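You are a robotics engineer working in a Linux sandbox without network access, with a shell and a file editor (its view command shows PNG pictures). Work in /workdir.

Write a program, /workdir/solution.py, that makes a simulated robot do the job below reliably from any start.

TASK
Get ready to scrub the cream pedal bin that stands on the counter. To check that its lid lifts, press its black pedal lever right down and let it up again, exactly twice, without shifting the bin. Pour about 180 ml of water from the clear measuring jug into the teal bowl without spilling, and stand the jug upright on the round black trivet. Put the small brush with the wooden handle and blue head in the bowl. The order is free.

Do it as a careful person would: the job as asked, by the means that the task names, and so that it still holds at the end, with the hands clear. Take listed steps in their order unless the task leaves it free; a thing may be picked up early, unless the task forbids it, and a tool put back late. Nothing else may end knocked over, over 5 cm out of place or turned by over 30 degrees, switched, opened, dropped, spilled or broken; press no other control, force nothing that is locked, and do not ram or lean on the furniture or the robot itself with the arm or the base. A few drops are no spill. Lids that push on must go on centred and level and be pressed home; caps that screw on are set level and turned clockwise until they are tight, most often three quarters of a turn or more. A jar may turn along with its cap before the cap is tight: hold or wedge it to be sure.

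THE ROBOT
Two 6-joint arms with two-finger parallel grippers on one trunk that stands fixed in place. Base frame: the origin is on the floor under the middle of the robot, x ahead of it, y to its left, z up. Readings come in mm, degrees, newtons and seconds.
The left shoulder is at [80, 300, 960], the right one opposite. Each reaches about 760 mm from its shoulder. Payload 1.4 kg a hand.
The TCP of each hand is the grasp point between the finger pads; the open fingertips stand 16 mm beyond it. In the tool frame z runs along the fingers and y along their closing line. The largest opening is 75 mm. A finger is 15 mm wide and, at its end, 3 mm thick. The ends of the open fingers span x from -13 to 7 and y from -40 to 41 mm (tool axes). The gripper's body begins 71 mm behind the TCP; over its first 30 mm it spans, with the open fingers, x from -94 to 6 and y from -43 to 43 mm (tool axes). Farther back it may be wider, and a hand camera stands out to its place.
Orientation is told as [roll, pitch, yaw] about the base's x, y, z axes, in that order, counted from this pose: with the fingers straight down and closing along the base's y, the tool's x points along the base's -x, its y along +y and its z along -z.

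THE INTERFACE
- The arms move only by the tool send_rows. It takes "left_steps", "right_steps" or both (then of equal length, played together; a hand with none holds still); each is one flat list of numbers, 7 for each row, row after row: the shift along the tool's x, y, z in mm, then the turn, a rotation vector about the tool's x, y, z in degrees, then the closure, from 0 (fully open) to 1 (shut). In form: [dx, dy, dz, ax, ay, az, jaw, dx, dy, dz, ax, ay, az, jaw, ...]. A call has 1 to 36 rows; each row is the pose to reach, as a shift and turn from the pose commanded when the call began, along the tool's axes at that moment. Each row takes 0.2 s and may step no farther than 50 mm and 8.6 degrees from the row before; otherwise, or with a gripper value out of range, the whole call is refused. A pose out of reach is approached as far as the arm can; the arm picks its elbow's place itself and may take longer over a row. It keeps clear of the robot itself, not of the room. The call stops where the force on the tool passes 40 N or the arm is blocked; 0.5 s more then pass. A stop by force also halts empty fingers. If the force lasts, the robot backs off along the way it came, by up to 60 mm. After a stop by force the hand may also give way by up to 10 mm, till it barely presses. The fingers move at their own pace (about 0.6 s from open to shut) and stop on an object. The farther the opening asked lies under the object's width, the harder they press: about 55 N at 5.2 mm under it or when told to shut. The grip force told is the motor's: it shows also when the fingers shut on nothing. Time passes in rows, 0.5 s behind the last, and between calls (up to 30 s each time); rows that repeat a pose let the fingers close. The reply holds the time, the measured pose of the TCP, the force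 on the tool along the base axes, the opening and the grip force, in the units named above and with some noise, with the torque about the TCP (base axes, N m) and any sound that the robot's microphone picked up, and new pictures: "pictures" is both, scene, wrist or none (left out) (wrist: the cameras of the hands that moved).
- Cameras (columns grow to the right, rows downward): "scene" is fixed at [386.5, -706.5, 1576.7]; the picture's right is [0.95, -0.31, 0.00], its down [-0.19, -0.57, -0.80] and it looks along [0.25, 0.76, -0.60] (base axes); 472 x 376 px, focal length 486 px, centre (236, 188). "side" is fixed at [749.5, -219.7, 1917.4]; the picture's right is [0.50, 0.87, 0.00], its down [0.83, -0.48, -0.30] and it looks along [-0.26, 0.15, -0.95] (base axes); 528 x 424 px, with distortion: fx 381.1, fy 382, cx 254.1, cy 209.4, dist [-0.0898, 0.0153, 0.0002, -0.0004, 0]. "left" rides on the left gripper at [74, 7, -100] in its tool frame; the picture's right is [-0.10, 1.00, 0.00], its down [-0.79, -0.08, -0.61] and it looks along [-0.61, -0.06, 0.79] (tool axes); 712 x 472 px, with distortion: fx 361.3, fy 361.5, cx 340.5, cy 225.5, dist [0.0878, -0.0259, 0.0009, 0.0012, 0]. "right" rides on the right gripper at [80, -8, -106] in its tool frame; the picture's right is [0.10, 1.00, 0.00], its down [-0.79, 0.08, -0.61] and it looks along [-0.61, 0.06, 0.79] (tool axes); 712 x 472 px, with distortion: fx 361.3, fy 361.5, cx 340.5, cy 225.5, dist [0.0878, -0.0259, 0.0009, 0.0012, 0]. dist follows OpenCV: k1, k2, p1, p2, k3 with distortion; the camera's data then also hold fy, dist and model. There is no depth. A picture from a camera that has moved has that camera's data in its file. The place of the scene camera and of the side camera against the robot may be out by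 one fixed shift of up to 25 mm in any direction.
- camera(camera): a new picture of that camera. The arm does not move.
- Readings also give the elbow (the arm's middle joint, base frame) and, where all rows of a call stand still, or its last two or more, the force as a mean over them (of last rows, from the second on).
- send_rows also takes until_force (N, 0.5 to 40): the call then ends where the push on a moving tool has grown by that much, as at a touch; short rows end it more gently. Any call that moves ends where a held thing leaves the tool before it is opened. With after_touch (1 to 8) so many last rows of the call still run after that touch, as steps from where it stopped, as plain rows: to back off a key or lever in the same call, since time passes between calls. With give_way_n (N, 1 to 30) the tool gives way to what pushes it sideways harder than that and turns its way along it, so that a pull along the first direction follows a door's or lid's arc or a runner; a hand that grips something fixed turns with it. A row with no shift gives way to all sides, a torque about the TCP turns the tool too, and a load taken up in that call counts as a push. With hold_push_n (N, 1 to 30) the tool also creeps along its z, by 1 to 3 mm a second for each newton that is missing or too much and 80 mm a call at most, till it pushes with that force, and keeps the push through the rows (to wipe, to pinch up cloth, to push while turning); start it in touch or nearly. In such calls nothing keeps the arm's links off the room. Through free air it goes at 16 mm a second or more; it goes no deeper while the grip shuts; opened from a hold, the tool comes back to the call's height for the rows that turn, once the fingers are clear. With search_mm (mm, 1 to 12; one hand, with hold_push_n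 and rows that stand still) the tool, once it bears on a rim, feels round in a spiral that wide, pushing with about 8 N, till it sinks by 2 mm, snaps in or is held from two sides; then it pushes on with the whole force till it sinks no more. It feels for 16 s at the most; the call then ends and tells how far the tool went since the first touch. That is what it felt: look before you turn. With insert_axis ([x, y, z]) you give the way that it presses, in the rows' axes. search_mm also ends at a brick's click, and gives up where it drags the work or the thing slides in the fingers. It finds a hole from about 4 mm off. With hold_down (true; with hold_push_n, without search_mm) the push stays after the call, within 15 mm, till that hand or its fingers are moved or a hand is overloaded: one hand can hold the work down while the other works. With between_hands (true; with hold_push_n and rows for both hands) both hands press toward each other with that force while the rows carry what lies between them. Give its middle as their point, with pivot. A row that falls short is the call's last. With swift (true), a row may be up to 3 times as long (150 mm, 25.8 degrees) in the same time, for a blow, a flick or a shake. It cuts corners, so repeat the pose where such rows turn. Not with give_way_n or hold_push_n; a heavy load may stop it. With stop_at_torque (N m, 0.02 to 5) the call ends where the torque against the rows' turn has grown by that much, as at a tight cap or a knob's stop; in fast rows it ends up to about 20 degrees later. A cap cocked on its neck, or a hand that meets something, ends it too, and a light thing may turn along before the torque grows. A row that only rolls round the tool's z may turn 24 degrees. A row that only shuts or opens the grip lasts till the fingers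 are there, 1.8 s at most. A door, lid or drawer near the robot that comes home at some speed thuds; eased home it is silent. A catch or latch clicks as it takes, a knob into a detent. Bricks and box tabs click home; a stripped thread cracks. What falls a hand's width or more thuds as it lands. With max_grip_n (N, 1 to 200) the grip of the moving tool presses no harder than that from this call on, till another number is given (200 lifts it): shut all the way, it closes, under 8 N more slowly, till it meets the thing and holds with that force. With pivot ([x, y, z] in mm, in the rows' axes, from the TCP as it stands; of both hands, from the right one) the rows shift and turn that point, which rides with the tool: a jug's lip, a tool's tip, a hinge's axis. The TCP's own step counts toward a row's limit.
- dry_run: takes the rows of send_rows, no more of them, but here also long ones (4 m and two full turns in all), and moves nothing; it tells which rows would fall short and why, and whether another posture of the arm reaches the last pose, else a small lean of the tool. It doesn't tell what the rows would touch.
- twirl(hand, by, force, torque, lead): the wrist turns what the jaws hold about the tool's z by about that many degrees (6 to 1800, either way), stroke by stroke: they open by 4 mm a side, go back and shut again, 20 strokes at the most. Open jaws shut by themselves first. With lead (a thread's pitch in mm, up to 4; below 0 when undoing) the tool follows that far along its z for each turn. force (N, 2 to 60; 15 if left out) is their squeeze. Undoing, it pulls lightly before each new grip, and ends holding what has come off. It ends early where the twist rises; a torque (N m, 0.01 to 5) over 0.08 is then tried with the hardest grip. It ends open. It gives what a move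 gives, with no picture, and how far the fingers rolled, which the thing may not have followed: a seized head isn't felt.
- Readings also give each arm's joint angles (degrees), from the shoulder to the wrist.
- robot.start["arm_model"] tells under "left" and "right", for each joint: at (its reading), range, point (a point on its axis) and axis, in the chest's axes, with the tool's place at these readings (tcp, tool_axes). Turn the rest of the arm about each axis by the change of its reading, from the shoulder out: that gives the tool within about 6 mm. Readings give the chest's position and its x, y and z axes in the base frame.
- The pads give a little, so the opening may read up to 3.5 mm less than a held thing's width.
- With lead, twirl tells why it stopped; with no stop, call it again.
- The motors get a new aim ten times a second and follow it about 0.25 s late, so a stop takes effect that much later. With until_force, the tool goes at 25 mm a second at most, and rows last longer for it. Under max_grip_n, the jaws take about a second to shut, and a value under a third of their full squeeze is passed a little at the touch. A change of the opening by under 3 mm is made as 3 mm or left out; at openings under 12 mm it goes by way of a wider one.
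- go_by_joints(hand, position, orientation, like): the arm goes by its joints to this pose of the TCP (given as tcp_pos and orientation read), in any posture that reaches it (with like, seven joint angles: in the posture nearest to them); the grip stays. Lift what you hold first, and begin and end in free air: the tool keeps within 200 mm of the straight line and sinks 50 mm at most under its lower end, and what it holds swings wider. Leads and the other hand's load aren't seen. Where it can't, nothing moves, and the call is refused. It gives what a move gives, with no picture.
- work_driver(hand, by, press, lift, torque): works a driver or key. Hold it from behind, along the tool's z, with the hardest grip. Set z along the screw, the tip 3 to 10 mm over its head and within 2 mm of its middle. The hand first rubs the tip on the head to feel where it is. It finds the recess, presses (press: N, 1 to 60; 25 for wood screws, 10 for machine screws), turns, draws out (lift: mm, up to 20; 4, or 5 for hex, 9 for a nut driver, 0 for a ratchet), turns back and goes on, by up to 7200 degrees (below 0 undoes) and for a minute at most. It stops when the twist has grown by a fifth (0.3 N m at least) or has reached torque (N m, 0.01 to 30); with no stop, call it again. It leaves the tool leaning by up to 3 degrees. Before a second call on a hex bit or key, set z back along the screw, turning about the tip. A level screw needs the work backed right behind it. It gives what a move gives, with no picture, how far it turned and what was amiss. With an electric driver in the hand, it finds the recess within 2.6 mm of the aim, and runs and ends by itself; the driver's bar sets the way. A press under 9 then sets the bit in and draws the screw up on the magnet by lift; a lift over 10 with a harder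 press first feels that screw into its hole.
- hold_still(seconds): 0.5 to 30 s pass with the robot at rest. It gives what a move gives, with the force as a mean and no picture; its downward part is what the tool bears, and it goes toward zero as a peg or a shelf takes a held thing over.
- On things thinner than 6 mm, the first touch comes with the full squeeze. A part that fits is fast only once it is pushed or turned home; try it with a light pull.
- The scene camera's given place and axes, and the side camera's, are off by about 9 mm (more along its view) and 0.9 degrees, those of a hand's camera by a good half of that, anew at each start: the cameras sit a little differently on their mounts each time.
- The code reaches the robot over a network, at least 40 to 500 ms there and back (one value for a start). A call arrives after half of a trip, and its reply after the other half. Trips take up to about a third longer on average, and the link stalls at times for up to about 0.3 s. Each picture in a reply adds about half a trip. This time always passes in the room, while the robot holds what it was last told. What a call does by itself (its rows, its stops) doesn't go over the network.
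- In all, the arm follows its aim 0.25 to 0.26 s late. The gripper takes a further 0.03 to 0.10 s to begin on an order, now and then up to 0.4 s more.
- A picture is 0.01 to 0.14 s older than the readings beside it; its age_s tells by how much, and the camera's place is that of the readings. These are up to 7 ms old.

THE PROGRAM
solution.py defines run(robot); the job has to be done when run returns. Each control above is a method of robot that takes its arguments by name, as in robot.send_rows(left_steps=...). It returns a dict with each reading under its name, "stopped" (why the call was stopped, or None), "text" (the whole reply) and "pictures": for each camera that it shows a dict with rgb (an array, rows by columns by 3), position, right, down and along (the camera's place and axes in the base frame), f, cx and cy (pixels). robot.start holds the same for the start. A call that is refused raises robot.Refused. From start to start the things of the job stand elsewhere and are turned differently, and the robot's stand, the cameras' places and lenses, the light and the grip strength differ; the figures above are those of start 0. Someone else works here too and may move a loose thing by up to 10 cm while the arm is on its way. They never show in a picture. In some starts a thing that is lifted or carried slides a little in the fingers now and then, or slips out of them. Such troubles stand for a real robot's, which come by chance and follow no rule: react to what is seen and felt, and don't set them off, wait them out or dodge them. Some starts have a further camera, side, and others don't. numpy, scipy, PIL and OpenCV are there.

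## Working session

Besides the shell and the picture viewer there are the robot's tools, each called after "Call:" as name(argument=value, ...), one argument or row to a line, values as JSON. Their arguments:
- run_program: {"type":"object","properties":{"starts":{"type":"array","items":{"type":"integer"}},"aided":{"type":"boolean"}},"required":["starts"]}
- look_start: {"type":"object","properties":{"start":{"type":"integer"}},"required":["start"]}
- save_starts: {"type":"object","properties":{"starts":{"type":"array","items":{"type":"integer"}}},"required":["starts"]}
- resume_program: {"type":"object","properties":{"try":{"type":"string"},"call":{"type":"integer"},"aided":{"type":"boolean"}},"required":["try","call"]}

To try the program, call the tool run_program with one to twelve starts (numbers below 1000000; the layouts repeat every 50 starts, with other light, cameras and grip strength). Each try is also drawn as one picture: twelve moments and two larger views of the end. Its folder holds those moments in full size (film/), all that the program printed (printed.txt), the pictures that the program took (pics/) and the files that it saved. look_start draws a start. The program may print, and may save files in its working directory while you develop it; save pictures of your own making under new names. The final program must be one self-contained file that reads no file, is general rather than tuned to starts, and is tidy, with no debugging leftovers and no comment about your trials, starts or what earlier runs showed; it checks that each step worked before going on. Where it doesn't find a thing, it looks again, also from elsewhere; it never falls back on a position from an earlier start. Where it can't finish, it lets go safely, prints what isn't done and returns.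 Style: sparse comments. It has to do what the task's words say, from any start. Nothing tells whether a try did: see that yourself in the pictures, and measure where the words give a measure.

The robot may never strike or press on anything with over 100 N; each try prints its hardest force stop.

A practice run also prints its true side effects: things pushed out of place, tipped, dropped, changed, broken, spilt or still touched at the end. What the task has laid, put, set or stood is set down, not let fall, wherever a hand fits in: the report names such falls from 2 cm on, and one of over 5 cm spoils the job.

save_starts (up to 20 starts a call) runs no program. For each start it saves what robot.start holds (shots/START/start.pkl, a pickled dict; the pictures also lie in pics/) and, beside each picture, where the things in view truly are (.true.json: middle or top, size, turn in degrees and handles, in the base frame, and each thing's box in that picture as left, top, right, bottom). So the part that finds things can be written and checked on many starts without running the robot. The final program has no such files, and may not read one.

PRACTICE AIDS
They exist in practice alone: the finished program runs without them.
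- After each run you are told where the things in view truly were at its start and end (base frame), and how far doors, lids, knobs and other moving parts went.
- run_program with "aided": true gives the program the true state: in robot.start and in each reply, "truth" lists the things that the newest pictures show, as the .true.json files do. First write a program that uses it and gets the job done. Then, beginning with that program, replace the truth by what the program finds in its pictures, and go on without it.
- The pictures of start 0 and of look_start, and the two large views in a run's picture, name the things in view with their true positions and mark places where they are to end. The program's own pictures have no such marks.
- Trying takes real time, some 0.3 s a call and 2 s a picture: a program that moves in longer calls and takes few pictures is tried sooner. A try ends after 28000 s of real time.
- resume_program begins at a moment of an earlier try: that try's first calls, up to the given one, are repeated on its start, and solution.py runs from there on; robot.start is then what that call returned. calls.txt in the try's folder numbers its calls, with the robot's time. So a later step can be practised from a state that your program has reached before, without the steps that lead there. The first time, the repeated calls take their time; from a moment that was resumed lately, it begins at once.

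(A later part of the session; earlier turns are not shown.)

```bash
cd /workdir && cat dev/parts/2_shapes.py dev/parts/3_arm.py
```

```text
# ------------------------------------------------------------------ things

def ring(radius, height, count=48, start=0.0, span=360.0):
    """A level circle or arc as an outline; the arguments may be arrays."""
    radius, height, start = (np.asarray(v)[..., None] for v in np.broadcast_arrays(radius, height, start))
    angles = start + span * (np.arange(count) + 0.5) / count
    return np.stack([vec(radius * cos(a), radius * sin(a), height) for a in (angles, angles + 0.1)])


def flanks(profile, eye):
    """The two sides of a round body, given by an outline of (radius, height), as seen from eye."""
    (r, z), (r2, z2) = np.moveaxis(profile, -1, 1)
    eye = eye[..., None, :]
    at_eye_level = r + (r2 - r) / (z2 - z) * (eye[..., 2] - z)
    half = np.degrees(np.arccos(np.clip(at_eye_level / norm(eye[..., :2], axis=-1), -1, 1)))
    return lines(*(np.stack([vec(r * cos(a), r * sin(a), z), vec(r2 * cos(a), r2 * sin(a), z2)])
                   for a in (heading(eye) + half, heading(eye) - half)))


def tube(core, radii, eye):
    """The two sides of a bar around the outline core, as seen from eye."""
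    here, ahead = core
    out = radii * unit(radii * np.cross(ahead - here, here - eye[..., None, :]))
    return lines(np.stack([here + out, ahead + out]), np.stack([here - out, ahead - out]))


def lettering(text, left, right, middle, height):
    """Points (across, up) on the strokes of a text that fills a box."""
    strokes = cv2.putText(np.zeros((20, 80), np.uint8), text, (2, 15), cv2.FONT_HERSHEY_SIMPLEX, 0.45, 1)
    row, column = np.nonzero(strokes)
    return vec(np.interp(column, (column.min(), column.max()), (left, right)),
               middle + height * np.interp(row, (row.min(), row.max()), (0.5, -0.5)))[::2]


def legibility(points, eye):
    """From 0 for print on a round wall that is seen edge on, up to 1."""
    facing = (unit(points * (1 - Z)) * unit(eye[..., None, :] - points)).sum(-1)
    return np.clip(5 * abs(facing) - 1.5, 0, 1)


def slide(change):
    """The part of a change in the tool frame that shut fingers allow."""
    return pose(change[:3, 3] * (1 - Y), turn_of(change) * Y)


def best_fit(fits):
    return max(fits, key=lambda fit: fit[1])


def balls(points, radius):
    return np.concatenate([points, np.full(points.shape[:-1] + (1,), radius)], -1)


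def carry_balls(T, local):
    centres = carry(T, local[:, :3])
    return vec(*np.moveaxis(centres, -1, 0), local[:, 3])


class Thing:
    """Something with the pose T, its origin on the counter when it stands there.

    It is found by the edges and tints of its round body, then turned to fit its details and prints.
    Its solids are upright cylinders (x, y, radius, height) that cover it. A good view
    shows its marks from about the distance and elevation that vantage gives.
    """
    turns = turned(Z, np.arange(0, 360, 4))
    doubt = vec(2, 2, 0.2, 0, 0, 1.5)
    enough = 0.24
    drag = 1.0  # how much holding it raises the joints' friction
    prints = []

    def __init__(self):
        self.T, self.views, self.floor = None, [], COUNTER
        self.lost = self.handled = False

    @property
    def place(self):
        return self.T[:3, 3]

    def shift(self, A, B):
        return norm(carry(A, self.marks) - carry(B, self.marks), axis=1).max()

    def details(self, eye):
        return []

    def tints(self, eye, detailed):
        return []

    def seat(self, grasp):
        """How it settles in the fingers of a hand with the pose grasp."""
        return pose()

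    def evidence(self, views, T, blur, detailed=True):
        """The weighted support in the views for each part, where the thing has the poses T."""
        support = seen = 0
        for view in views:
            eye = carry(inv(T), view.eye)
            parts = [(view.follows, placed(T, outline), blur) for outline in self.body(eye)]
            parts += [(view.resembles, carry(T, points), tint) for points, tint in self.tints(eye, detailed)]
            if detailed:
                parts += [(view.follows, placed(T, outline), blur) for outline in self.details(eye)]
                parts += [(view.printed, carry(T, points), legibility(points, eye), blur) for points in self.prints]
            fits, shown = zip(*(test(*arguments) for test, *arguments in parts))
            support = support + vec(*(part.mean(-1) for part in fits))
            seen = seen + vec(*(part.mean(-1) for part in shown))
        return self.weights[:len(parts)] * support / (seen + 0.1 * len(views))

    def refine(self, views, T, doubt=None, about=None):
        """The best pose near T and its score; doubt tells the likely shifts and turns in the frame about."""
        about, x = T if about is None else about, np.zeros(6)
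        if doubt is None:
            doubt = self.doubt + vec(0, 0, 1, 0.7, 0.7, 0) * (tilt_of(T) > 0.01)

        def moved(x):
            return about @ pose(x[..., :3], x[..., 3:]) @ inv(about) @ T

        for blur in (2.0, 0.7):
            spread = blur * doubt + 1e-6
            x, score = climb(lambda y: self.evidence(views, moved(y), blur).mean(-1)
                             - 0.0005 * (((y - x) / spread) ** 2).sum(1), x, spread, 9, 72)
        return moved(x), score

    def likeliest(self, views, poses, count, doubt=None):
        """The best few of many poses, refined and with their scores."""
        best = peaks(lambda k: self.evidence(views, poses[k[:, 0]], 2.0).mean(-1), np.c_[:len(poses)], count, 3)
        return [self.refine(views, poses[k], doubt) for k, in best]

    def search(self, views, places, leaning=False):
        """The best pose over the places (x, y) and its score; a leaning thing rests partly on another."""
        def resting(x):
            middle = self.marks[:, 2].mean() * Z
            return pose(x[..., :3] + middle, vec(x[..., 3], x[..., 4], 0)) @ pose(-middle)

        def body_fit(x):
            return self.evidence(views, resting(x), 3.0, False).mean(-1) - 0.002 * norm(x[:, 3:], axis=1)

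        before = [] if self.T is None else [self.T]
        fits = [self.refine(views, T) for T in before]
        rests = grid(COUNTER + vec(3, 15), *[(-12, -6, 0, 6, 12)] * 2) if leaning else [(self.floor, 0, 0)]
        for start in peaks(body_fit, np.array([(*place, *rest) for place in places for rest in rests]), 3, 25):
            spot = resting(climb(body_fit, start, (4, 4, *leaning * vec(4, 2, 2)), 5, 80 if leaning else 40)[0])
            fits += [self.refine(views, spot @ turned(Z, heading(T[:, 0]))) for T in before]
            fits += self.likeliest(views, spot @ self.turns, 1)
        fits += self.likeliest(views, best_fit(fits)[0] @ self.turns, 4)
        if len(views) == 1:
            return best_fit(fits)

        # Views disagree by some mm, which spoils a true fit more than a false one, so each also judges alone.
        fits = [fit for fit in fits if fit[1] > best_fit(fits)[1] - 0.07]
        if max(self.shift(T, fits[0][0]) for T, _ in fits) < 18:
            return best_fit(fits)
        return max(fits, key=lambda fit: sum(fit[1] / 4 + self.refine([view], fit[0])[1] for view in views))

    def in_hand(self, view, hand, first_hold, hold):
        """Its new hold if the view from the hand shows clearly that it has slid, else None."""
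        grip = pose(inv(first_hold)[:3, 3])

        def slid(x):
            return hand @ first_hold @ grip @ pose(x[..., :3], x[..., 3:]) @ inv(grip)

        def fit(near):
            T, score = self.refine([view], near, vec(0.5, 0.2, 0.5, 0.4, 0.5, 0.2), hand)
            return T, score - 0.03 * (norm(turn_of(inv(hand @ hold) @ T)) / self.slides[:, 3:].max()) ** 2

        slides = peaks(lambda x: self.evidence([view], slid(x), 2.5).mean(1), self.slides, 10, 2.5)
        fits = [fit(near) for near in (hand @ hold, *map(slid, slides))]
        unmoved = [score for T, score in fits if within(T @ grip, hand @ hold @ grip, 4, 3.5)]
        T, score = best_fit(fits)
        note("hold", self.name, T, score, max(unmoved, default=0), (inv(hand @ first_hold @ grip) @ T @ grip)[:3, 3], turn_of(inv(hand @ first_hold) @ T))
        if score < max([0.15, *unmoved]) + 0.05:
            return None
        return slide(inv(hand) @ T @ inv(first_hold)) @ first_hold


class Vessel(Thing):
    """Its inside has RADII and holds ML up to HEIGHTS."""

    def water(self, views):
        """The ml that it holds by its waterline, or None."""
        heights = np.arange(self.HEIGHTS[0] + 8, self.HEIGHTS[-1] - 12, 0.1)
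        waterlines = ring(np.interp(heights, self.HEIGHTS, self.RADII), heights, 90)
        support, seen = 0 * heights, 0.1
        for view in views:
            T, score = self.refine([view], self.T, self.doubt / 2)
            if score > 0.8 * self.enough:
                in_sight = self.in_sight(waterlines[0], carry(inv(T), view.eye))
                fit, shown = (np.array(view.follows(placed(T, waterlines), 0.7)) * in_sight).mean(2)
                support, seen = support + fit, seen + shown
        support = support / seen
        note("water", self.name, np.interp(heights[support.argmax()], self.HEIGHTS, self.ML), heights[support.argmax()], support.max(), support[abs(heights - heights[support.argmax()]) > 4].max(), np.max(seen))
        return np.interp(heights[support.argmax()], self.HEIGHTS, self.ML) if support.max() > 0.24 else None

    def in_sight(self, points, eye):
        return True


class Bowl(Vessel):
    name = "bowl"
    turns = turned(Z, [0])
    doubt = vec(2, 2, 0.5, 0, 0, 0)
    weights = vec(1, 1, 0.4, 0.4)
    solids = [(0, 0, 79, 67)]
    marks = np.r_[ring(77, 66, 8)[0], ring(45, 50, 6)[0]]
    vantage = (250, 36)
    OUTSIDE = line([(62.8, 28), (67.9, 36), (71.7, 44), (74.4, 52), (76.6, 59)])
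    HEIGHTS = (8, 10, 14, 20, 28, 34, 44, 58, 66)
    RADII = (22, 31, 40, 49, 57.5, 62, 67.7, 72.7, 75.3)
    ML = (5, 15, 38, 80, 165, 238, 373, 590, 730)

    def body(self, eye):
        return [tube(ring(77.4, 65.5), 1.1, eye), flanks(self.OUTSIDE, eye)]

    def tints(self, eye, detailed):
        return [(ring(74, 52, 7, heading(eye) - 60, 120)[0], (-0.53, 0.18, -0.4)),
                (ring(72, 56, 7, heading(eye) + 120, 120)[0], (-0.15, -0.13, 0))]

    def in_sight(self, points, eye):
        at_rim = points + (eye - points) * (66 - points[..., 2:]) / (eye[2] - points[..., 2:])
        return norm(at_rim[..., :2], axis=-1) < 71

    def gaps(self, cover):
        """How far balls lie from the overhanging wall."""
        x, y, z = np.moveaxis(cover[..., :3] - self.place, -1, 0)
        return np.hypot(x, y) - np.interp(z, (0, 12, 28, 44, 67), (35, 48, 63, 72, 79)) - cover[..., 3]


class Jug(Vessel):
    """Its x axis runs from the handle to the spout."""
    name = "jug"
    weights = vec(1.2, 1.2, 1.2, 1.4, 0.6, 2.6, -1.3)
    widths = (5, 14)
    drag = 1.5
    enough = 0.25
    slides = grid(0, np.arange(-7.5, 8, 1.5), np.arange(-27, 1, 1.2), np.arange(-9, 9.5, 1.5), 0, 0)
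    LIP = vec(72, 0, 145)
    solids = [(0, 0, 60, 145), (55, 0, 18, 145), (-72, 0, 13, 139), (-91, 0, 13, 139)]
    marks = np.r_[grid((-50, 0, 50), 0, (5, 40, 140)), grid(-96, 0, (35, 65, 95, 130))]
    skin = balls(np.vstack([marks, LIP] + [ring(48 + z / 12, z, 16, -11.25)[0] for z in np.linspace(0, 145, 7)]), 1)
    vantage = (280, 20)
    OUTSIDE = line([(48.5, 6), (59.4, 138)], 8)
    BEND = [(-76 - 20 * sin(a), 0, 113 + 20 * cos(a)) for a in range(0, 91, 15)]
    HANDLE = line([(-61, 0, 133), *BEND, (-96, 0, 34)], 6)
    HANDLE_END = line([(4.8 * cos(a) - 96, 0, 34.5 - 4.5 * sin(a)) for a in range(20, 161, 20)], 1.5)
    # The red scale above the water, and the bare wall beside it, as (heading, height).
    SCALE = np.vstack([grid(np.linspace(69.5, 86.2, 9), (66.5, 94.5, 120.5)),
                       grid(np.linspace(69.5, 78.5, 5), (51.7, 80.8, 107.7)),
                       lettering("500", 89.9, 102.3, 66.5, 5.5), lettering("750", 89.9, 102.3, 94.5, 5.5),
                       lettering("1000", 91, 103.7, 120.5, 3.9), lettering("ml", 106.7, 111.7, 120.5, 3.9)])
    BARE = grid((55, 58, 61, 64, 116, 119, 122, 125), (65, 68, 93, 96, 119.5, 121.5))
    prints = [vec(*(48 + z / 12) * (cos(around), sin(around)), z) for around, z in (SCALE.T, BARE.T)]
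    HEIGHTS, ML = vec(2, 36, 66.5, 94.5, 120.5, 145), np.arange(6) * 250
    RADII = 46.5 + HEIGHTS / 12
    INSIDE = np.array([p for p in grid(*[np.arange(-55, 60, 10)] * 2, np.arange(7, 145, 10))
                       if norm(p[:2]) < 46.5 + p[2] / 12])

    def __init__(self):
        super().__init__()
        self.ml = None

    def body(self, eye):
        front = heading(eye)
        return [flanks(self.OUTSIDE, eye), ring(59.6, 144.8, 24, front), ring(47.7, 3, 12, front - 75, 150)]

    def details(self, eye):
        return [tube(self.HANDLE, vec(5, 10, 5), eye), self.HANDLE_END]

    def seat(self, grasp):
        """The squeeze turns the handle a little toward the hand, and the weight dips the spout."""
        handle, side = grasp[:3, 3] * (1 - Y), np.sign(grasp[1, 3])
        return pose(handle, (0, 1.75 + 0.45 * side, 1.2 + 2.4 * side)) @ pose(0.5 * X - 3 * side * Y - handle)

    def weight(self, T):
        """In newtons, with where it acts."""
        ml = np.minimum(self.ml, np.interp(tilt_of(T), TILTS, KEPT))[..., None]
        cells = carry(T, self.INSIDE)
        wet = 0.0098 * (cells[..., 2].argsort().argsort() < ml)[..., None]
        newtons = 1.5 + wet.sum(-2)
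        return newtons, (1.5 * carry(T, (-6, 0, 65)) + (wet * cells).sum(-2)) / newtons


# The ml that stay in the jug at each tilt.
TILTS = (0, 40, 55, 63, 67, 70, 73, 76, 79, 82, 85, 90)
KEPT = (1200, 720, 405, 243, 177, 132, 95, 66, 41, 20, 5, 0)


class Trivet(Thing):
    name = "trivet"
    turns = turned(Z, np.arange(0, 180, 4))
    weights = vec(4, -2.5, 0.8, 2.5, -2.5)  # the ring is single, and the bars end at it
    enough = 0.3
    TOP = COUNTER + 18
    solids = [(0, 0, 90, 18)]
    marks = np.r_[ring(84, 19, 10)[0], ring(35, 19, 4)[0]]
    vantage = (300, 36)
    BAR_ENDS = [lines(*(line([(side * max(r * r - y * y, 0) ** 0.5, y, 14.5) for r in radii], 11)
                        for y in range(-60, 61, 20) for side in (1, -1))) for radii in ((58, 77), (84, 104))]

    def shift(self, A, B):
        return norm((A - B)[:3, 3])

    def body(self, eye):
        return [tube(ring(84, 14.5, 24), 4.2, eye), lines(ring(68, 14.5, 24), ring(103, 14.5, 24))]

    def details(self, eye):
        return [tube(bars, 3.6, eye) for bars in self.BAR_ENDS]

    def tints(self, eye, detailed):
        return [(ring(84, 17, 12)[0], (0.12, -0.06, -1))]


class Brush(Thing):
    """Its origin lies in the head, and its x axis points away from the handle."""
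    name = "brush"
    turns = np.concatenate([turned(Z, np.arange(0, 360, 3)) @ pose(shift * X) for shift in (-9, 0, 9, 18)])
    doubt = vec(2, 2, 0.2, 0, 0, 1.2)
    weights = vec(0.4, 0.4, 1, 1)
    widths = (11, 23)
    slides = grid(np.arange(-8, 13, 4), 0, (-6, -3, 0), 0, np.arange(-6, 28, 1.5), 0)
    TIP, MIDDLE = vec(27, 0, 0), vec(-74, 0, 0)
    solids = [(x, 0, 22 if x > -40 else 14, 12) for x in range(-168, 20, 20)]
    marks = grid(np.linspace(-175, 20, 14), 0, 12)
    skin = balls(np.r_[grid(np.arange(-175, -30, 12), 0, 6), grid((-25, 0, 22), (-13, 13), 6)], 6)
    vantage = (250, 40)
    CORE = line([(x, side * y, 5.5) for side in (1, -1) for x, y in
                 [(-40, 6), (-75, 3.4), (-105, 2.8), (-140, 3.1), (-168, 4), (-171.7, 3), (-174.7, 1)][::side]], 5)
    HOLE_AND_NECK = lines(ring(3.9, 10.1, 10) - 168.8 * X,
                          line(vec(-30.5, (-10, -4, 4, 10), (9.7, 10.5, 10.5, 9.7)), 2))

    def body(self, eye):
        return []

    def details(self, eye):
        return [np.split(tube(self.CORE, 4.9, eye), 2, -2)[1], self.HOLE_AND_NECK]

    def tints(self, eye, detailed):
        blue, wood = (-0.05, 0.32, -0.9), (0.3, -0.36, -0.3)
        if not detailed:
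            return [(ring(11, 9, 6)[0], blue)]
        return [(grid((-25, -10, 5, 20), (-12, 12), 9), blue), (grid(np.arange(-170, -30, 19), (-4, 4), 8), wood)]

    def weight(self, T):
        return 0.25, carry(T, self.MIDDLE)

    def search_bowl(self, views, bowl):
        """The best pose in which it rests in, on or against the bowl near where it was let go, and its score."""
        x, y = grid(np.arange(-160, 161, 8), np.arange(-75, 76, 6)).T
        along, dips = np.arange(-100, 101, 4), np.c_[-40:41]
        radii = np.hypot(x[:, None, None] + along * cos(dips), y[:, None, None])
        heights = (np.interp(radii, (*bowl.RADII, 79), (*bowl.HEIGHTS, 66), right=0) + along * sin(dips)).max(-1)
        rests = pose(vec(x, y, heights.min(1) + 2), dips[heights.argmin(1)] * Y) @ pose(-self.MIDDLE)
        poses = np.concatenate(standing(*bowl.place[:2], heading(self.T[:, 0]) + np.c_[-72:73:3]) @ rests)
        near = norm((carry(poses, self.MIDDLE) - carry(self.T, self.MIDDLE))[:, :2], axis=1) < 70
        return best_fit(self.likeliest(views, poses[near], 12, vec(2, 2, 2, 2, 1, 1)))


class Bin(Thing):
    """Its x axis points away from the pedal."""
    name = "bin"
    turns = turned(Z, np.arange(-80, 81, 2))
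    enough = 0.26
    doubt = vec(2, 2, 0.2, 0, 0, 0.7)
    weights = vec(1, 1, 0.4, 1)
    PEDAL = vec(-150, 0, 44)
    solids = [(0, 0, 130, 380)] + [(-150, y, 27, 44) for y in (-26, 0, 26)]
    marks = np.r_[grid((-170, -130), (-45, 0, 45), 44), ring(123, 30, 6, 110, 140)[0], grid(-40, (-118, 118), 90)]
    vantage = (330, 25)
    WALL = line([(122.3, 40), (122.3, 240)], 20)
    TREAD = line([(-160, 46.5, 42), (-139, 46.5, 42), (-131, 43, 42), (-127.5, 35, 42),
                  (-127.5, -35, 42), (-131, -43, 42), (-139, -46.5, 42), (-160, -46.5, 42)], 5)

    def body(self, eye):
        return [flanks(self.WALL, eye), ring(122.3, 26, 16, heading(eye) - 65, 130)]

    def details(self, eye):
        return [self.TREAD]

    def tints(self, eye, detailed):
        return [(ring(122.3, 65, 8, heading(eye) - 60, 120)[0], (-0.05, -0.02, 0))]


# -------------------------------------------------------------------- arms

OPEN = 75.0
JOINT_DOUBT = vec(0.6, 0.6, 0.6, 2.0, 2.0, 4.0)
BASE_DOUBT = vec(4, 4, 2)
PLAY = vec(0.2, 0.12, 0.12, 0.2, 0.2, 0.3)

# Balls (x, y, z, radius) that cover a shut finger and the rest of the hand, in the tool frame.
FINGER_BALLS = np.array([(0, 1, 11, 6), (-5, 0, -4, 11), (-14, 0, -24, 18), (-11, 7, -54, 20), (-1, 15, -60, 13),
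                         (-40, 6, -50, 20), (-72, 6, -58, 20)], float)
HAND_BALLS = np.vstack([balls(grid((-22, -66), (-16, 16), -88), 29), balls(grid((-4, -84), (-33, 33), -80), 14),
                        (-44, 0, -128, 38), (-44, 0, -166, 40),
                        (88, 0, -121, 19), (55, 0, -127, 15), (20, 0, -131, 18)])
# The wrist and its jutting motor, in the frame of the fourth joint.
WRIST_BALLS = np.array([(0, 0, 0, 42), (0, 0, 40, 42), (-50, 0, 35, 36), (-72, 0, 70, 44)], float)
FINGERTIP = vec(5.5, 0, 16.3)


class Arm:
    """One arm, steered by its true joint angles: its sag and friction are allowed for."""

    def __init__(self, robot, hand):
        self.robot, self.hand = robot, hand
        self.side = 1 if hand == "left" else -1
        self.base, self.offset = BASES[hand], np.zeros(6)
        self.trim, self.sense = np.zeros(6), np.zeros(6)
        self.opening, self.rest = OPEN, COUNTER
        self.held = self.hold = self.first_hold = self.release = self.blank = None
        self.way_out = []
        self.read(robot.start)
        self.sent, self.aim = self.reading, self.q
        self.mount = self.given_mount = inv(self.reading) @ View(robot.start["pictures"][hand]).T

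    def read(self, reply):
        self.reading = read_pose(reply, self.hand)
        self.width, self.posture = reply[self.hand + "_width"], list(reply[self.hand + "_joint angles"])

    @property
    def joints(self):
        motors = inverse(BASES[self.hand], self.reading)
        return motors + droop(motors)

    @property
    def q(self):
        return self.joints + self.offset

    @property
    def T(self):
        return forward(self.base, self.q)

    @property
    def goal(self):
        return forward(self.base, self.aim)

    def solve(self, T):
        return inverse(self.base, T)

    def balls(self, q, opening=OPEN):
        _, upper, fore, wrist, _, _, T = links(self.base, q)
        finger = FINGER_BALLS + vec(0, (self.width if self.held else opening) / 2, 0, 0)
        parts = [(T, finger), (T, finger * vec(1, -1, 1, 1)), (T, HAND_BALLS), (wrist, WRIST_BALLS),
                 (fore, balls(grid(-30, 0, (10, 70, 130, 190)), 50)), (upper, balls(grid(0, 0, (140, 200)), 40))]
        if self.held:
            parts.append((T @ self.hold, self.held.skin))
        return np.concatenate([carry_balls(*part) for part in parts], -2)

    def orders(self, q, push=0.0):
        """The joint angles to ask for in order to stand at q, with the held thing or pushing down."""
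        def load(T):
            if not self.held:
                return np.multiply.outer(push, Z), carry(T, FINGERTIP)
            newtons, at = self.held.weight(T @ self.hold)
            aloft = np.clip(((T @ self.hold)[..., 2:3, 3] - self.rest) / 8, 0, 1)
            return -newtons * aloft * Z, at

        return q - self.offset - droop(q) - give(self.base, q, load)

    @property
    def friction(self):
        return FRICTION * (self.held.drag if self.held else 1)

    def play(self, way, push=0.0):
        """Go through these joint angles, a row each."""
        leads = []
        for q in way:
            self.sense = np.clip(self.sense + (q - self.aim) / 0.4, -1, 1)
            self.trim = self.trim * np.exp(-abs(q - self.aim).max() / 25)
            self.aim = q
            leads.append(self.trim + self.friction * self.sense)
        poses = forward(BASES[self.hand], self.orders(way, push) + leads)
        if self.held and not within(poses, forward(self.base, way), 60, 11.5).all():
            # At the end of its rows, an arm that sags this far would count as blocked and give way.
            for T in poses[:-1]:
                if not within(self.sent, T, 6, 1.1):
                    self.go(T)
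            self.go(poses[-1])
        else:
            self.send(*poses, poses[-1])
        if self.held and self.width < self.held.widths[0]:
            raise Trouble(f"the {self.held.name} slipped from the fingers")

    def send(self, *poses):
        poses = through([self.sent, *poses], 48, 8.3)
        for part in np.array_split(poses, -(-len(poses) // 36)):
            steps = inv(self.sent) @ part
            rows = np.c_[steps[:, :3, 3], turn_of(steps), np.full(len(part), 1 - self.opening / OPEN)]
            self.arrive(part[-1], self.robot.send_rows(**{self.hand + "_steps": rows.ravel().tolist()}))

    def go(self, T):
        try:
            self.arrive(T, self.by_joints(T))
        except self.robot.Refused:
            note("REFUSED")
            self.send(T)

    def by_joints(self, T):
        angles = Rotation.from_matrix((T @ turned(Y, 180.0))[:3, :3]).as_euler("xyz", degrees=True)
        return self.robot.go_by_joints(hand=self.hand, position=T[:3, 3].tolist(), orientation=angles.tolist(),
                                       like=self.posture)

    def arrive(self, T, reply):
        self.read(reply)
        self.sent = T
        if reply["stopped"] or "out of reach" in reply["text"]:
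            nearly_there = within(self.goal, self.T, 9, 3)
            self.resume()
            if reply["stopped"] or not nearly_there:
                raise Trouble(reply["stopped"] or f"the {self.hand} arm fell short")

    def resume(self):
        """A call that ends short leaves the ordered pose unknown, so order one outright."""
        self.sent, self.aim, self.trim = self.reading, self.q, np.zeros(6)
        loaded = self.held and self.width >= self.held.widths[0]
        T = forward(BASES[self.hand], self.orders(self.q)) if loaded else self.reading
        with suppress(self.robot.Refused):
            reply = self.by_joints(T)
            self.read(reply)
            self.sent = self.reading if reply["stopped"] else T

    def wait(self, seconds):
        self.read(self.robot.hold_still(seconds=seconds))

    def stay(self, rows=1):
        self.play(np.tile(self.aim, (rows, 1)))

    def move(self, *poses, mm=25, degrees=5):
        """Go along straight lines."""
        way = self.solve(through([self.goal, *poses], mm, degrees))
        if joint_room(way[-1]) < -5:
            raise Trouble(f"the {self.hand} arm cannot reach far enough")
        self.play(way)

    def settle(self, mm=2.0, degrees=0.7):
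        """Trim the orders until the arm stands where it is aimed."""
        for _ in range(7):
            if within(self.goal, self.T, mm, degrees):
                break
            lead = self.friction * self.sense + 0.8 * (self.aim - self.q)
            self.sense = np.clip(lead / self.friction, -1, 1)
            self.trim = np.clip(self.trim + lead - self.friction * self.sense, -2.5, 2.5)
            self.stay()
        if not within(self.goal, self.T, mm + 4, degrees + 1.5):
            touched_down = self.held and within(pose(12 * Z) @ self.goal, self.T, 15, 7)  # having slid unseen
            self.resume()
            if not touched_down:
                raise Trouble(f"the {self.hand} arm does not get to its aim")

    def grip(self, opening):
        self.opening = opening
        self.stay(5)

    def back_out(self):
        way, self.way_out = self.way_out, []
        if way:
            self.move(*way, mm=9)

    def picture(self):
        view = View(self.robot.camera(camera=self.hand)["pictures"][self.hand])
        self.reading = view.T @ inv(self.given_mount)
        view.arm, view.joints, view.width = self, self.joints, self.width
        return view

    def adopt(self, view):
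        """Give a picture of this arm its true mount, and leave the hand out of it."""
        view.T = forward(self.base, view.joints + self.offset) @ self.mount
        view.hide(PALM, self.mount)
        for side in (1, -1):
            view.hide((FINGER + view.width / 2 * Y) * vec(1, side, 1), self.mount)
        return view


def apartness(a, b):
    return norm(a.eye - b.eye) + 400 * norm(a.T[:3, 2] - b.T[:3, 2]) + 1e3 * (norm(a.eye - b.eye) < 12)


def calibrate(arms, views):
    """Correct the arms' readings and the views' poses by spots that the views share; gives the counter's edge."""
    which = np.array([arms.index(view.arm) for view in views])
    joints, mounts = np.array([v.joints for v in views]), np.array([v.arm.mount for v in views])
    bases = np.array([BASES[arm.hand] for arm in arms])
    apart = np.array([[apartness(a, b) for a in views] for b in views])
    ties = Ties(views, sorted({(min(a, b), max(a, b)) for a in range(len(views)) for b in np.argsort(apart[a])[:5]}))
    if len(ties.rays) < 100:
        raise Trouble("the hands' cameras show too little to steer by")

    def cameras(x):
        errors, play = x[:18].reshape(2, 9)[which], x[18:].reshape(-1, 6)
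        return forward(bases[which] + errors[:, 6:], joints + errors[:, :6] + play) @ mounts

    sigma = np.r_[np.tile(np.r_[JOINT_DOUBT, BASE_DOUBT], 2), np.tile(PLAY, len(views))]
    x = robust_fit(lambda x: ties.errors(cameras(x)), 0 * sigma, sigma, (60, 20, 6, 2, 1))
    for scales in ((20, 5, 2, 1), (2, 1, 1)):
        ahead = ties.find_counter(cameras(x))
        x = robust_fit(lambda x: ties.errors(cameras(x)), x, sigma, scales)
    if len(ahead) < 30:
        raise Trouble("the counter is not to be seen")
    for arm, base, errors in zip(arms, bases, x[:18].reshape(2, 9)):
        arm.aim = arm.aim + errors[:6] - arm.offset
        arm.offset, arm.base = errors[:6], base + errors[6:]
    for view, T in zip(views, cameras(x)):
        view.T = T
    note("calibrate", x[:9], x[9:18], len(ties.rays), ties.on_counter.sum())
    return np.percentile(ahead, 1) - 20


def relocate(view, known):
    """Correct the pose of a new view, and its arm's offsets, by the known views; tell whether that worked."""
    arm = view.arm
    near = sorted(known, key=lambda other: apartness(view, other))[:5]
    ties = Ties([view] + near, [(0, k + 1) for k in range(len(near))])
    if len(ties.rays) < 50:
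        note("relocate: few", len(ties.rays))
        return False

    def cameras(x):
        return np.array([forward(arm.base, view.joints + arm.offset + x) @ arm.mount] + [other.T for other in near])

    x = robust_fit(lambda x: ties.errors(cameras(x)), np.zeros(6), 1.5 * PLAY, (10, 4, 2, 1, 1))
    ties.find_counter(cameras(x), 3)
    x = robust_fit(lambda x: ties.errors(cameras(x)), x, 1.5 * PLAY, (2, 1, 1))
    note("relocate", arm.hand, x, len(ties.rays), ties.on_counter.sum(), np.median(abs(ties.errors(cameras(x)))), (cameras(x)[0] - view.T)[:3, 3])
    if np.median(abs(ties.errors(cameras(x)))) > 0.8 or abs(x / PLAY).max() > 8:
        return False
    view.T = cameras(x)[0]
    arm.offset = arm.offset + 0.7 * x
    return True
```

```bash
cd /workdir && cat dev/parts/4_scene.py
```

```text
# --------------------------------------------------- looking and moving about

# Place, yaw, lean and roll of the left hand, short of the counter; the right hand mirrors them.
SURVEY = (((290, 300, 1100), 0, 25, 0), ((280, 330, 1050), -20, 36, 15), ((280, 190, 1140), -8, 33, -15),
          ((290, 90, 1080), 18, 36, 0), ((280, 0, 1080), -15, 31, -20))
PARKED = vec(35, -20, 80, 85, 0, 0)
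MAST = (0, 0, 35, 2000)
WORKTOP = grid(np.arange(300, 860, 9), np.arange(-520, 560, 9))


def outside(centres, solids):
    """How far points lie from the nearest of the upright cylinders (x, y, radius, top)."""
    (x, y, z), least = np.moveaxis(centres, -1, 0), np.full(centres.shape[:-1], 1e3)
    for at_x, at_y, radius, top in solids:
        beside, above = np.sqrt((x - at_x) ** 2 + (y - at_y) ** 2) - radius, z - top
        distance = np.where((beside > 0) & (above > 0), np.sqrt(beside ** 2 + above ** 2), np.maximum(beside, above))
        least = np.minimum(least, distance)
    return least


def gaps(mine, theirs):
    """How far each of the balls mine lies from the nearest of theirs."""
    parts = np.array_split(mine.reshape(-1, 4), mine.size // 4000 + 1)
    nearest = [(cdist(part[:, :3], theirs[:, :3]) - theirs[:, 3]).min(1) - part[:, 3] for part in parts]
    return np.concatenate(nearest).reshape(mine.shape[:-1])


class Scene:
    """The arms, and what is known of the things around them."""

    def __init__(self, robot):
        self.robot = robot
        self.arms = [Arm(robot, hand) for hand in BASES]
        self.things = self.bin, self.bowl, self.trivet, self.brush, self.jug = Bin(), Bowl(), Trivet(), Brush(), Jug()
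        self.known, self.edge = [], 0.0
        self.random = np.random.default_rng(0)

    def other(self, arm):
        return self.arms[arm is self.arms[0]]

    def solids(self, skip=()):
        """Cylinders that cover the robot's mast and the things, with a wide berth for those that have moved."""
        skip = [*skip] + [arm.held for arm in self.arms]
        return [(*top[:2], radius + 80 * thing.lost, top[2])
                for thing in self.things if thing.T is not None and thing not in skip
                for x, y, radius, height in thing.solids for top in [carry(thing.T, (x, y, height))]] + [MAST]

    def bulk(self, arm):
        """Balls that cover an arm as it stands, with what it holds."""
        cover = arm.balls(arm.q)
        if arm.held is self.jug:
            cover = np.r_[cover[cover[:, 3] > 1], carry_balls(arm.T @ arm.hold, balls(grid(0, 0, (30, 72, 115)), 66))]
        return cover

    def room(self, cover, skip=(), floor=COUNTER):
        """The least gap between each set of balls and the counter or the things on it."""
        return (np.minimum(outside(cover[..., :3], self.solids(skip)), cover[..., 2] - floor) - cover[..., 3]).min(-1)

    def clearance(self, arm, q, floor=COUNTER):
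        cover = arm.balls(q)
        return np.minimum(self.room(cover, floor=floor), gaps(cover, self.bulk(self.other(arm))).min(-1) - 16)

    def route(self, arm, goal):
        """A clear way to the joint angles goal, or None; a held thing goes along straight lines."""
        def way_by(stops, pace):
            if arm.held:
                return arm.solve(through(list(forward(arm.base, np.array(stops))), 12 * pace, 3 * pace))
            stride = pace * vec(4.3, 4.3, 5, 6, 6, 6)
            return np.concatenate([np.linspace(a, b, int(abs((b - a) / stride).max()) + 2)[1:]
                                   for a, b in zip(stops, stops[1:])])

        ends = np.array([arm.aim, goal])
        end_places, end_room = forward(arm.base, ends)[:, :3, 3], self.clearance(arm, ends)

        def clear(way):
            from_ends = cdist(forward(arm.base, way)[:, :3, 3], end_places)
            wanted = np.minimum((end_room - 4 + 0.1 * from_ends).min(1), 18 if arm.held else 25)
            in_range = joint_room(way).min() > min(0, joint_room(ends).min()) - 2
            return in_range and (self.clearance(arm, way) > wanted).all()

        def joins(a, b):
            return clear(way_by([a, b], 3)) and clear(way_by([a, b], 0.7))

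        # Branches grow from both ends, mostly upward and back, until two of them join.
        trees = [[[end]] for end in ends]
        for step in range(600):
            tree, others = trees[step % 2], trees[1 - step % 2]
            if step:
                branch = tree[self.random.integers(len(tree))]
                onward = [branch[-1], *way_by([branch[-1], others[0][0]], 1)]
                near = forward(arm.base, onward[int(self.random.random() ** 2 * len(onward))])
                via = arm.solve(pose(self.random.normal((-15, 0, 25), 35) * self.random.uniform(0.3, 1.6)) @ near)
                via = via if arm.held else via.clip(LOWEST, HIGHEST)
                if joint_room(via) < 0 or not joins(branch[-1], via):
                    continue
                tree.append(branch + [via])
            for other in (others[0], min(others, key=lambda other: norm(other[-1] - tree[-1][-1]))):
                if joins(tree[-1][-1], other[-1]):
                    note("route", arm.hand, step, end_room, len(tree[-1] + other))
                    return way_by((tree[-1] + other[::-1])[::-1 if step % 2 else 1], 1)
        return None

    def travel(self, arm, goal):
        self.make_way(arm, goal)
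        way = self.route(arm, goal)
        if way is None and self.park(self.other(arm)):
            way = self.route(arm, goal)
        if way is None:
            raise Trouble(f"the {arm.hand} arm finds no clear way")
        arm.play(way)

    def park(self, arm):
        way = None if arm.held else self.route(arm, PARKED * vec(arm.side, 1, 1, 1, 1, 1))
        if way is not None:
            arm.play(way)
        return way is not None

    def make_way(self, arm, way):
        if gaps(arm.balls(way), self.bulk(self.other(arm))).min() < 46 and not self.park(self.other(arm)):
            raise Trouble("the arms are in each other's way")

    def look(self, arm):
        """A new view from where the arm stands, without the other arm and anchored to the earlier views."""
        view, other = arm.adopt(arm.picture()), self.other(arm)
        for *centre, radius in other.balls(other.q):
            if radius > 6 and carry(inv(view.T), centre)[2] > radius:
                view.hide(centre + radius * unit(grid(*[(-1, 0, 1)] * 3)))
        if relocate(view, self.known):
            self.known.append(view)
        return view

    def look_at(self, thing, T, earlier=(), keep_off=None):
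        """Take a free hand to a good new view of a thing that is thought to have the pose T."""
        marks, (distance, elevation) = carry(T, thing.marks), thing.vantage
        yaw, down, far, raised = grid(np.arange(-90, 91, 10), np.arange(14, 50, 7),
                                      (0.9, 1.1, 1.35, 1.7, 2.1), (-6, 6, 17)).T
        eyes = marks.mean(0) - distance * far[:, None] * vec(cos(down) * cos(yaw), cos(down) * sin(yaw), -sin(down))
        merit = -0.6 * abs(np.log(far)) - abs(down - elevation) / 70
        for view in earlier:
            merit -= 0.7 * np.exp(-(norm(eyes - view.eye, axis=1) / 110) ** 2)
        options = []
        for arm in (arm for arm in self.arms if not arm.held):
            poses = tool(0 * eyes, yaw, 52.4 - down + raised)
            poses[:, :3, 3] = eyes - (poses @ arm.mount)[:, :3, 3]
            q = arm.solve(poses)
            able = np.flatnonzero(joint_room(q) > 2)
            able = able[self.clearance(arm, q[able], COUNTER + 35) > 32]
            if not len(able):
                continue
            sights = marks + np.linspace(0.03, 0.8, 10)[:, None, None, None] * (eyes[able, None] - marks)
            clear = outside(sights, self.solids([thing])) > 0
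            clear &= gaps(balls(sights, 0), self.bulk(self.other(arm))) > 0
            shown = clear.all(0) * sample(arm.blank.free, arm.blank.project(marks, poses[able] @ arm.mount))
            total = merit[able] + 1.5 * shown.mean(1) - abs(q[able] - arm.aim).max(1) / 500
            if keep_off is not None:
                total -= gaps(arm.balls(q[able]), keep_off).min(1) < 52
            options.append((total.max(), arm, q[able[total.argmax()]]))
        if not options:
            raise NoVantage(f"no hand can look at the {thing.name}")
        _, arm, goal = max(options, key=lambda option: option[0])
        note("look_at", thing.name, arm.hand, _)
        if abs(goal - arm.aim).max() > 2:
            arm.opening = OPEN
            self.travel(arm, goal)
        return self.look(arm)

    def survey(self):
        """Raise the hands, calibrate them on views of the counter and find the things roughly."""
        rounds = {arm: [tool(place * vec(1, arm.side, 1), yaw * arm.side, lean, roll * arm.side)
                        for place, yaw, lean, roll in SURVEY] for arm in self.arms}
        for arm, poses in rounds.items():
            arm.move(pose((-10, 0, max(0, COUNTER + 55 - arm.T[2, 3]))) @ arm.T, poses[0])
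        self.known = []
        for arm, poses in rounds.items():
            views = []
            for T in poses:
                arm.move(T)
                views.append(arm.picture())
            arm.move(poses[0])
            arm.mount, arm.blank = fit_mount(arm.hand, views, arm.given_mount), views[0]
            self.known += map(arm.adopt, views)
        self.edge = calibrate(self.arms, self.known)
        doubtful = []
        for thing in self.things:
            T, score = thing.search(self.known, WORKTOP)
            note("survey", thing.name, T, score)
            thing.T = T if score > 0.7 * thing.enough else None
            if score < thing.enough:
                doubtful.append(thing)
        for thing in doubtful:
            with suppress(Trouble):
                self.find(thing)

    def find(self, thing):
        """Look where a thing is now: first where it was, then ever more widely and from elsewhere."""
        views, around = [], standing(*WORKTOP.mean(0)) if thing.T is None else thing.T
        for attempt in range(5):
            aside = pose(self.random.normal(0, 45 * max(0, attempt - 1), 3) * vec(0.5, 1, 0))
            for _ in range(2):
                views.append(self.look_at(thing, aside @ around, views))
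            near = norm(WORKTOP - around[:2, 3], axis=1) < (150 if attempt < 2 and thing.T is not None else 2000)
            T, score = thing.search(views[-4:], WORKTOP[near])
            if thing.handled and score < thing.enough + 0.08:
                leaning = thing.search(views[-4:], WORKTOP[norm(WORKTOP - around[:2, 3], axis=1) < 70], True)
                note("leaning", thing.name, *leaning, score)
                if thing is self.brush and norm(around[:3, 3] - self.bowl.place) < 200:
                    leaning = best_fit([leaning, thing.search_bowl(views[-4:], self.bowl)])
                    note("on bowl", thing.name, *leaning, score)
                T, score = leaning if leaning[1] > score + 0.05 else (T, score)
            note("find", thing.name, T, score, thing.evidence(views[-4:], T, 0.7))
            thing.lost = score < thing.enough
            if not thing.lost:
                moved = thing.shift(T, around) > 16
                thing.T, thing.views, around = T, views[-4:], T
                if not moved or attempt == 4:
                    return
        raise Trouble(f"the {thing.name} is not to be seen")

    def confirm(self, thing, view):
        """Check in a new view that a thing has stayed put; gives its pose by that view."""
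        T, score = thing.refine([view], thing.T)
        note("confirm", thing.name, T, score, thing.shift(T, thing.T), thing.evidence([view], T, 0.7))
        if score < thing.enough:
            T, score = thing.search([view], WORKTOP[norm(WORKTOP - thing.place[:2], axis=1) < 130])
            note("confirm", thing.name, T, score, thing.shift(T, thing.T), "WIDE")
            if thing.evidence([view], thing.T, 0.7).mean() > max(score - 0.05, 0.6 * thing.enough):
                return thing.T
        if score > 0.5 * thing.enough and thing.shift(T, thing.T) < 18:
            return T
        thing.lost = True
        raise Trouble(f"the {thing.name} is no longer where it was")
```

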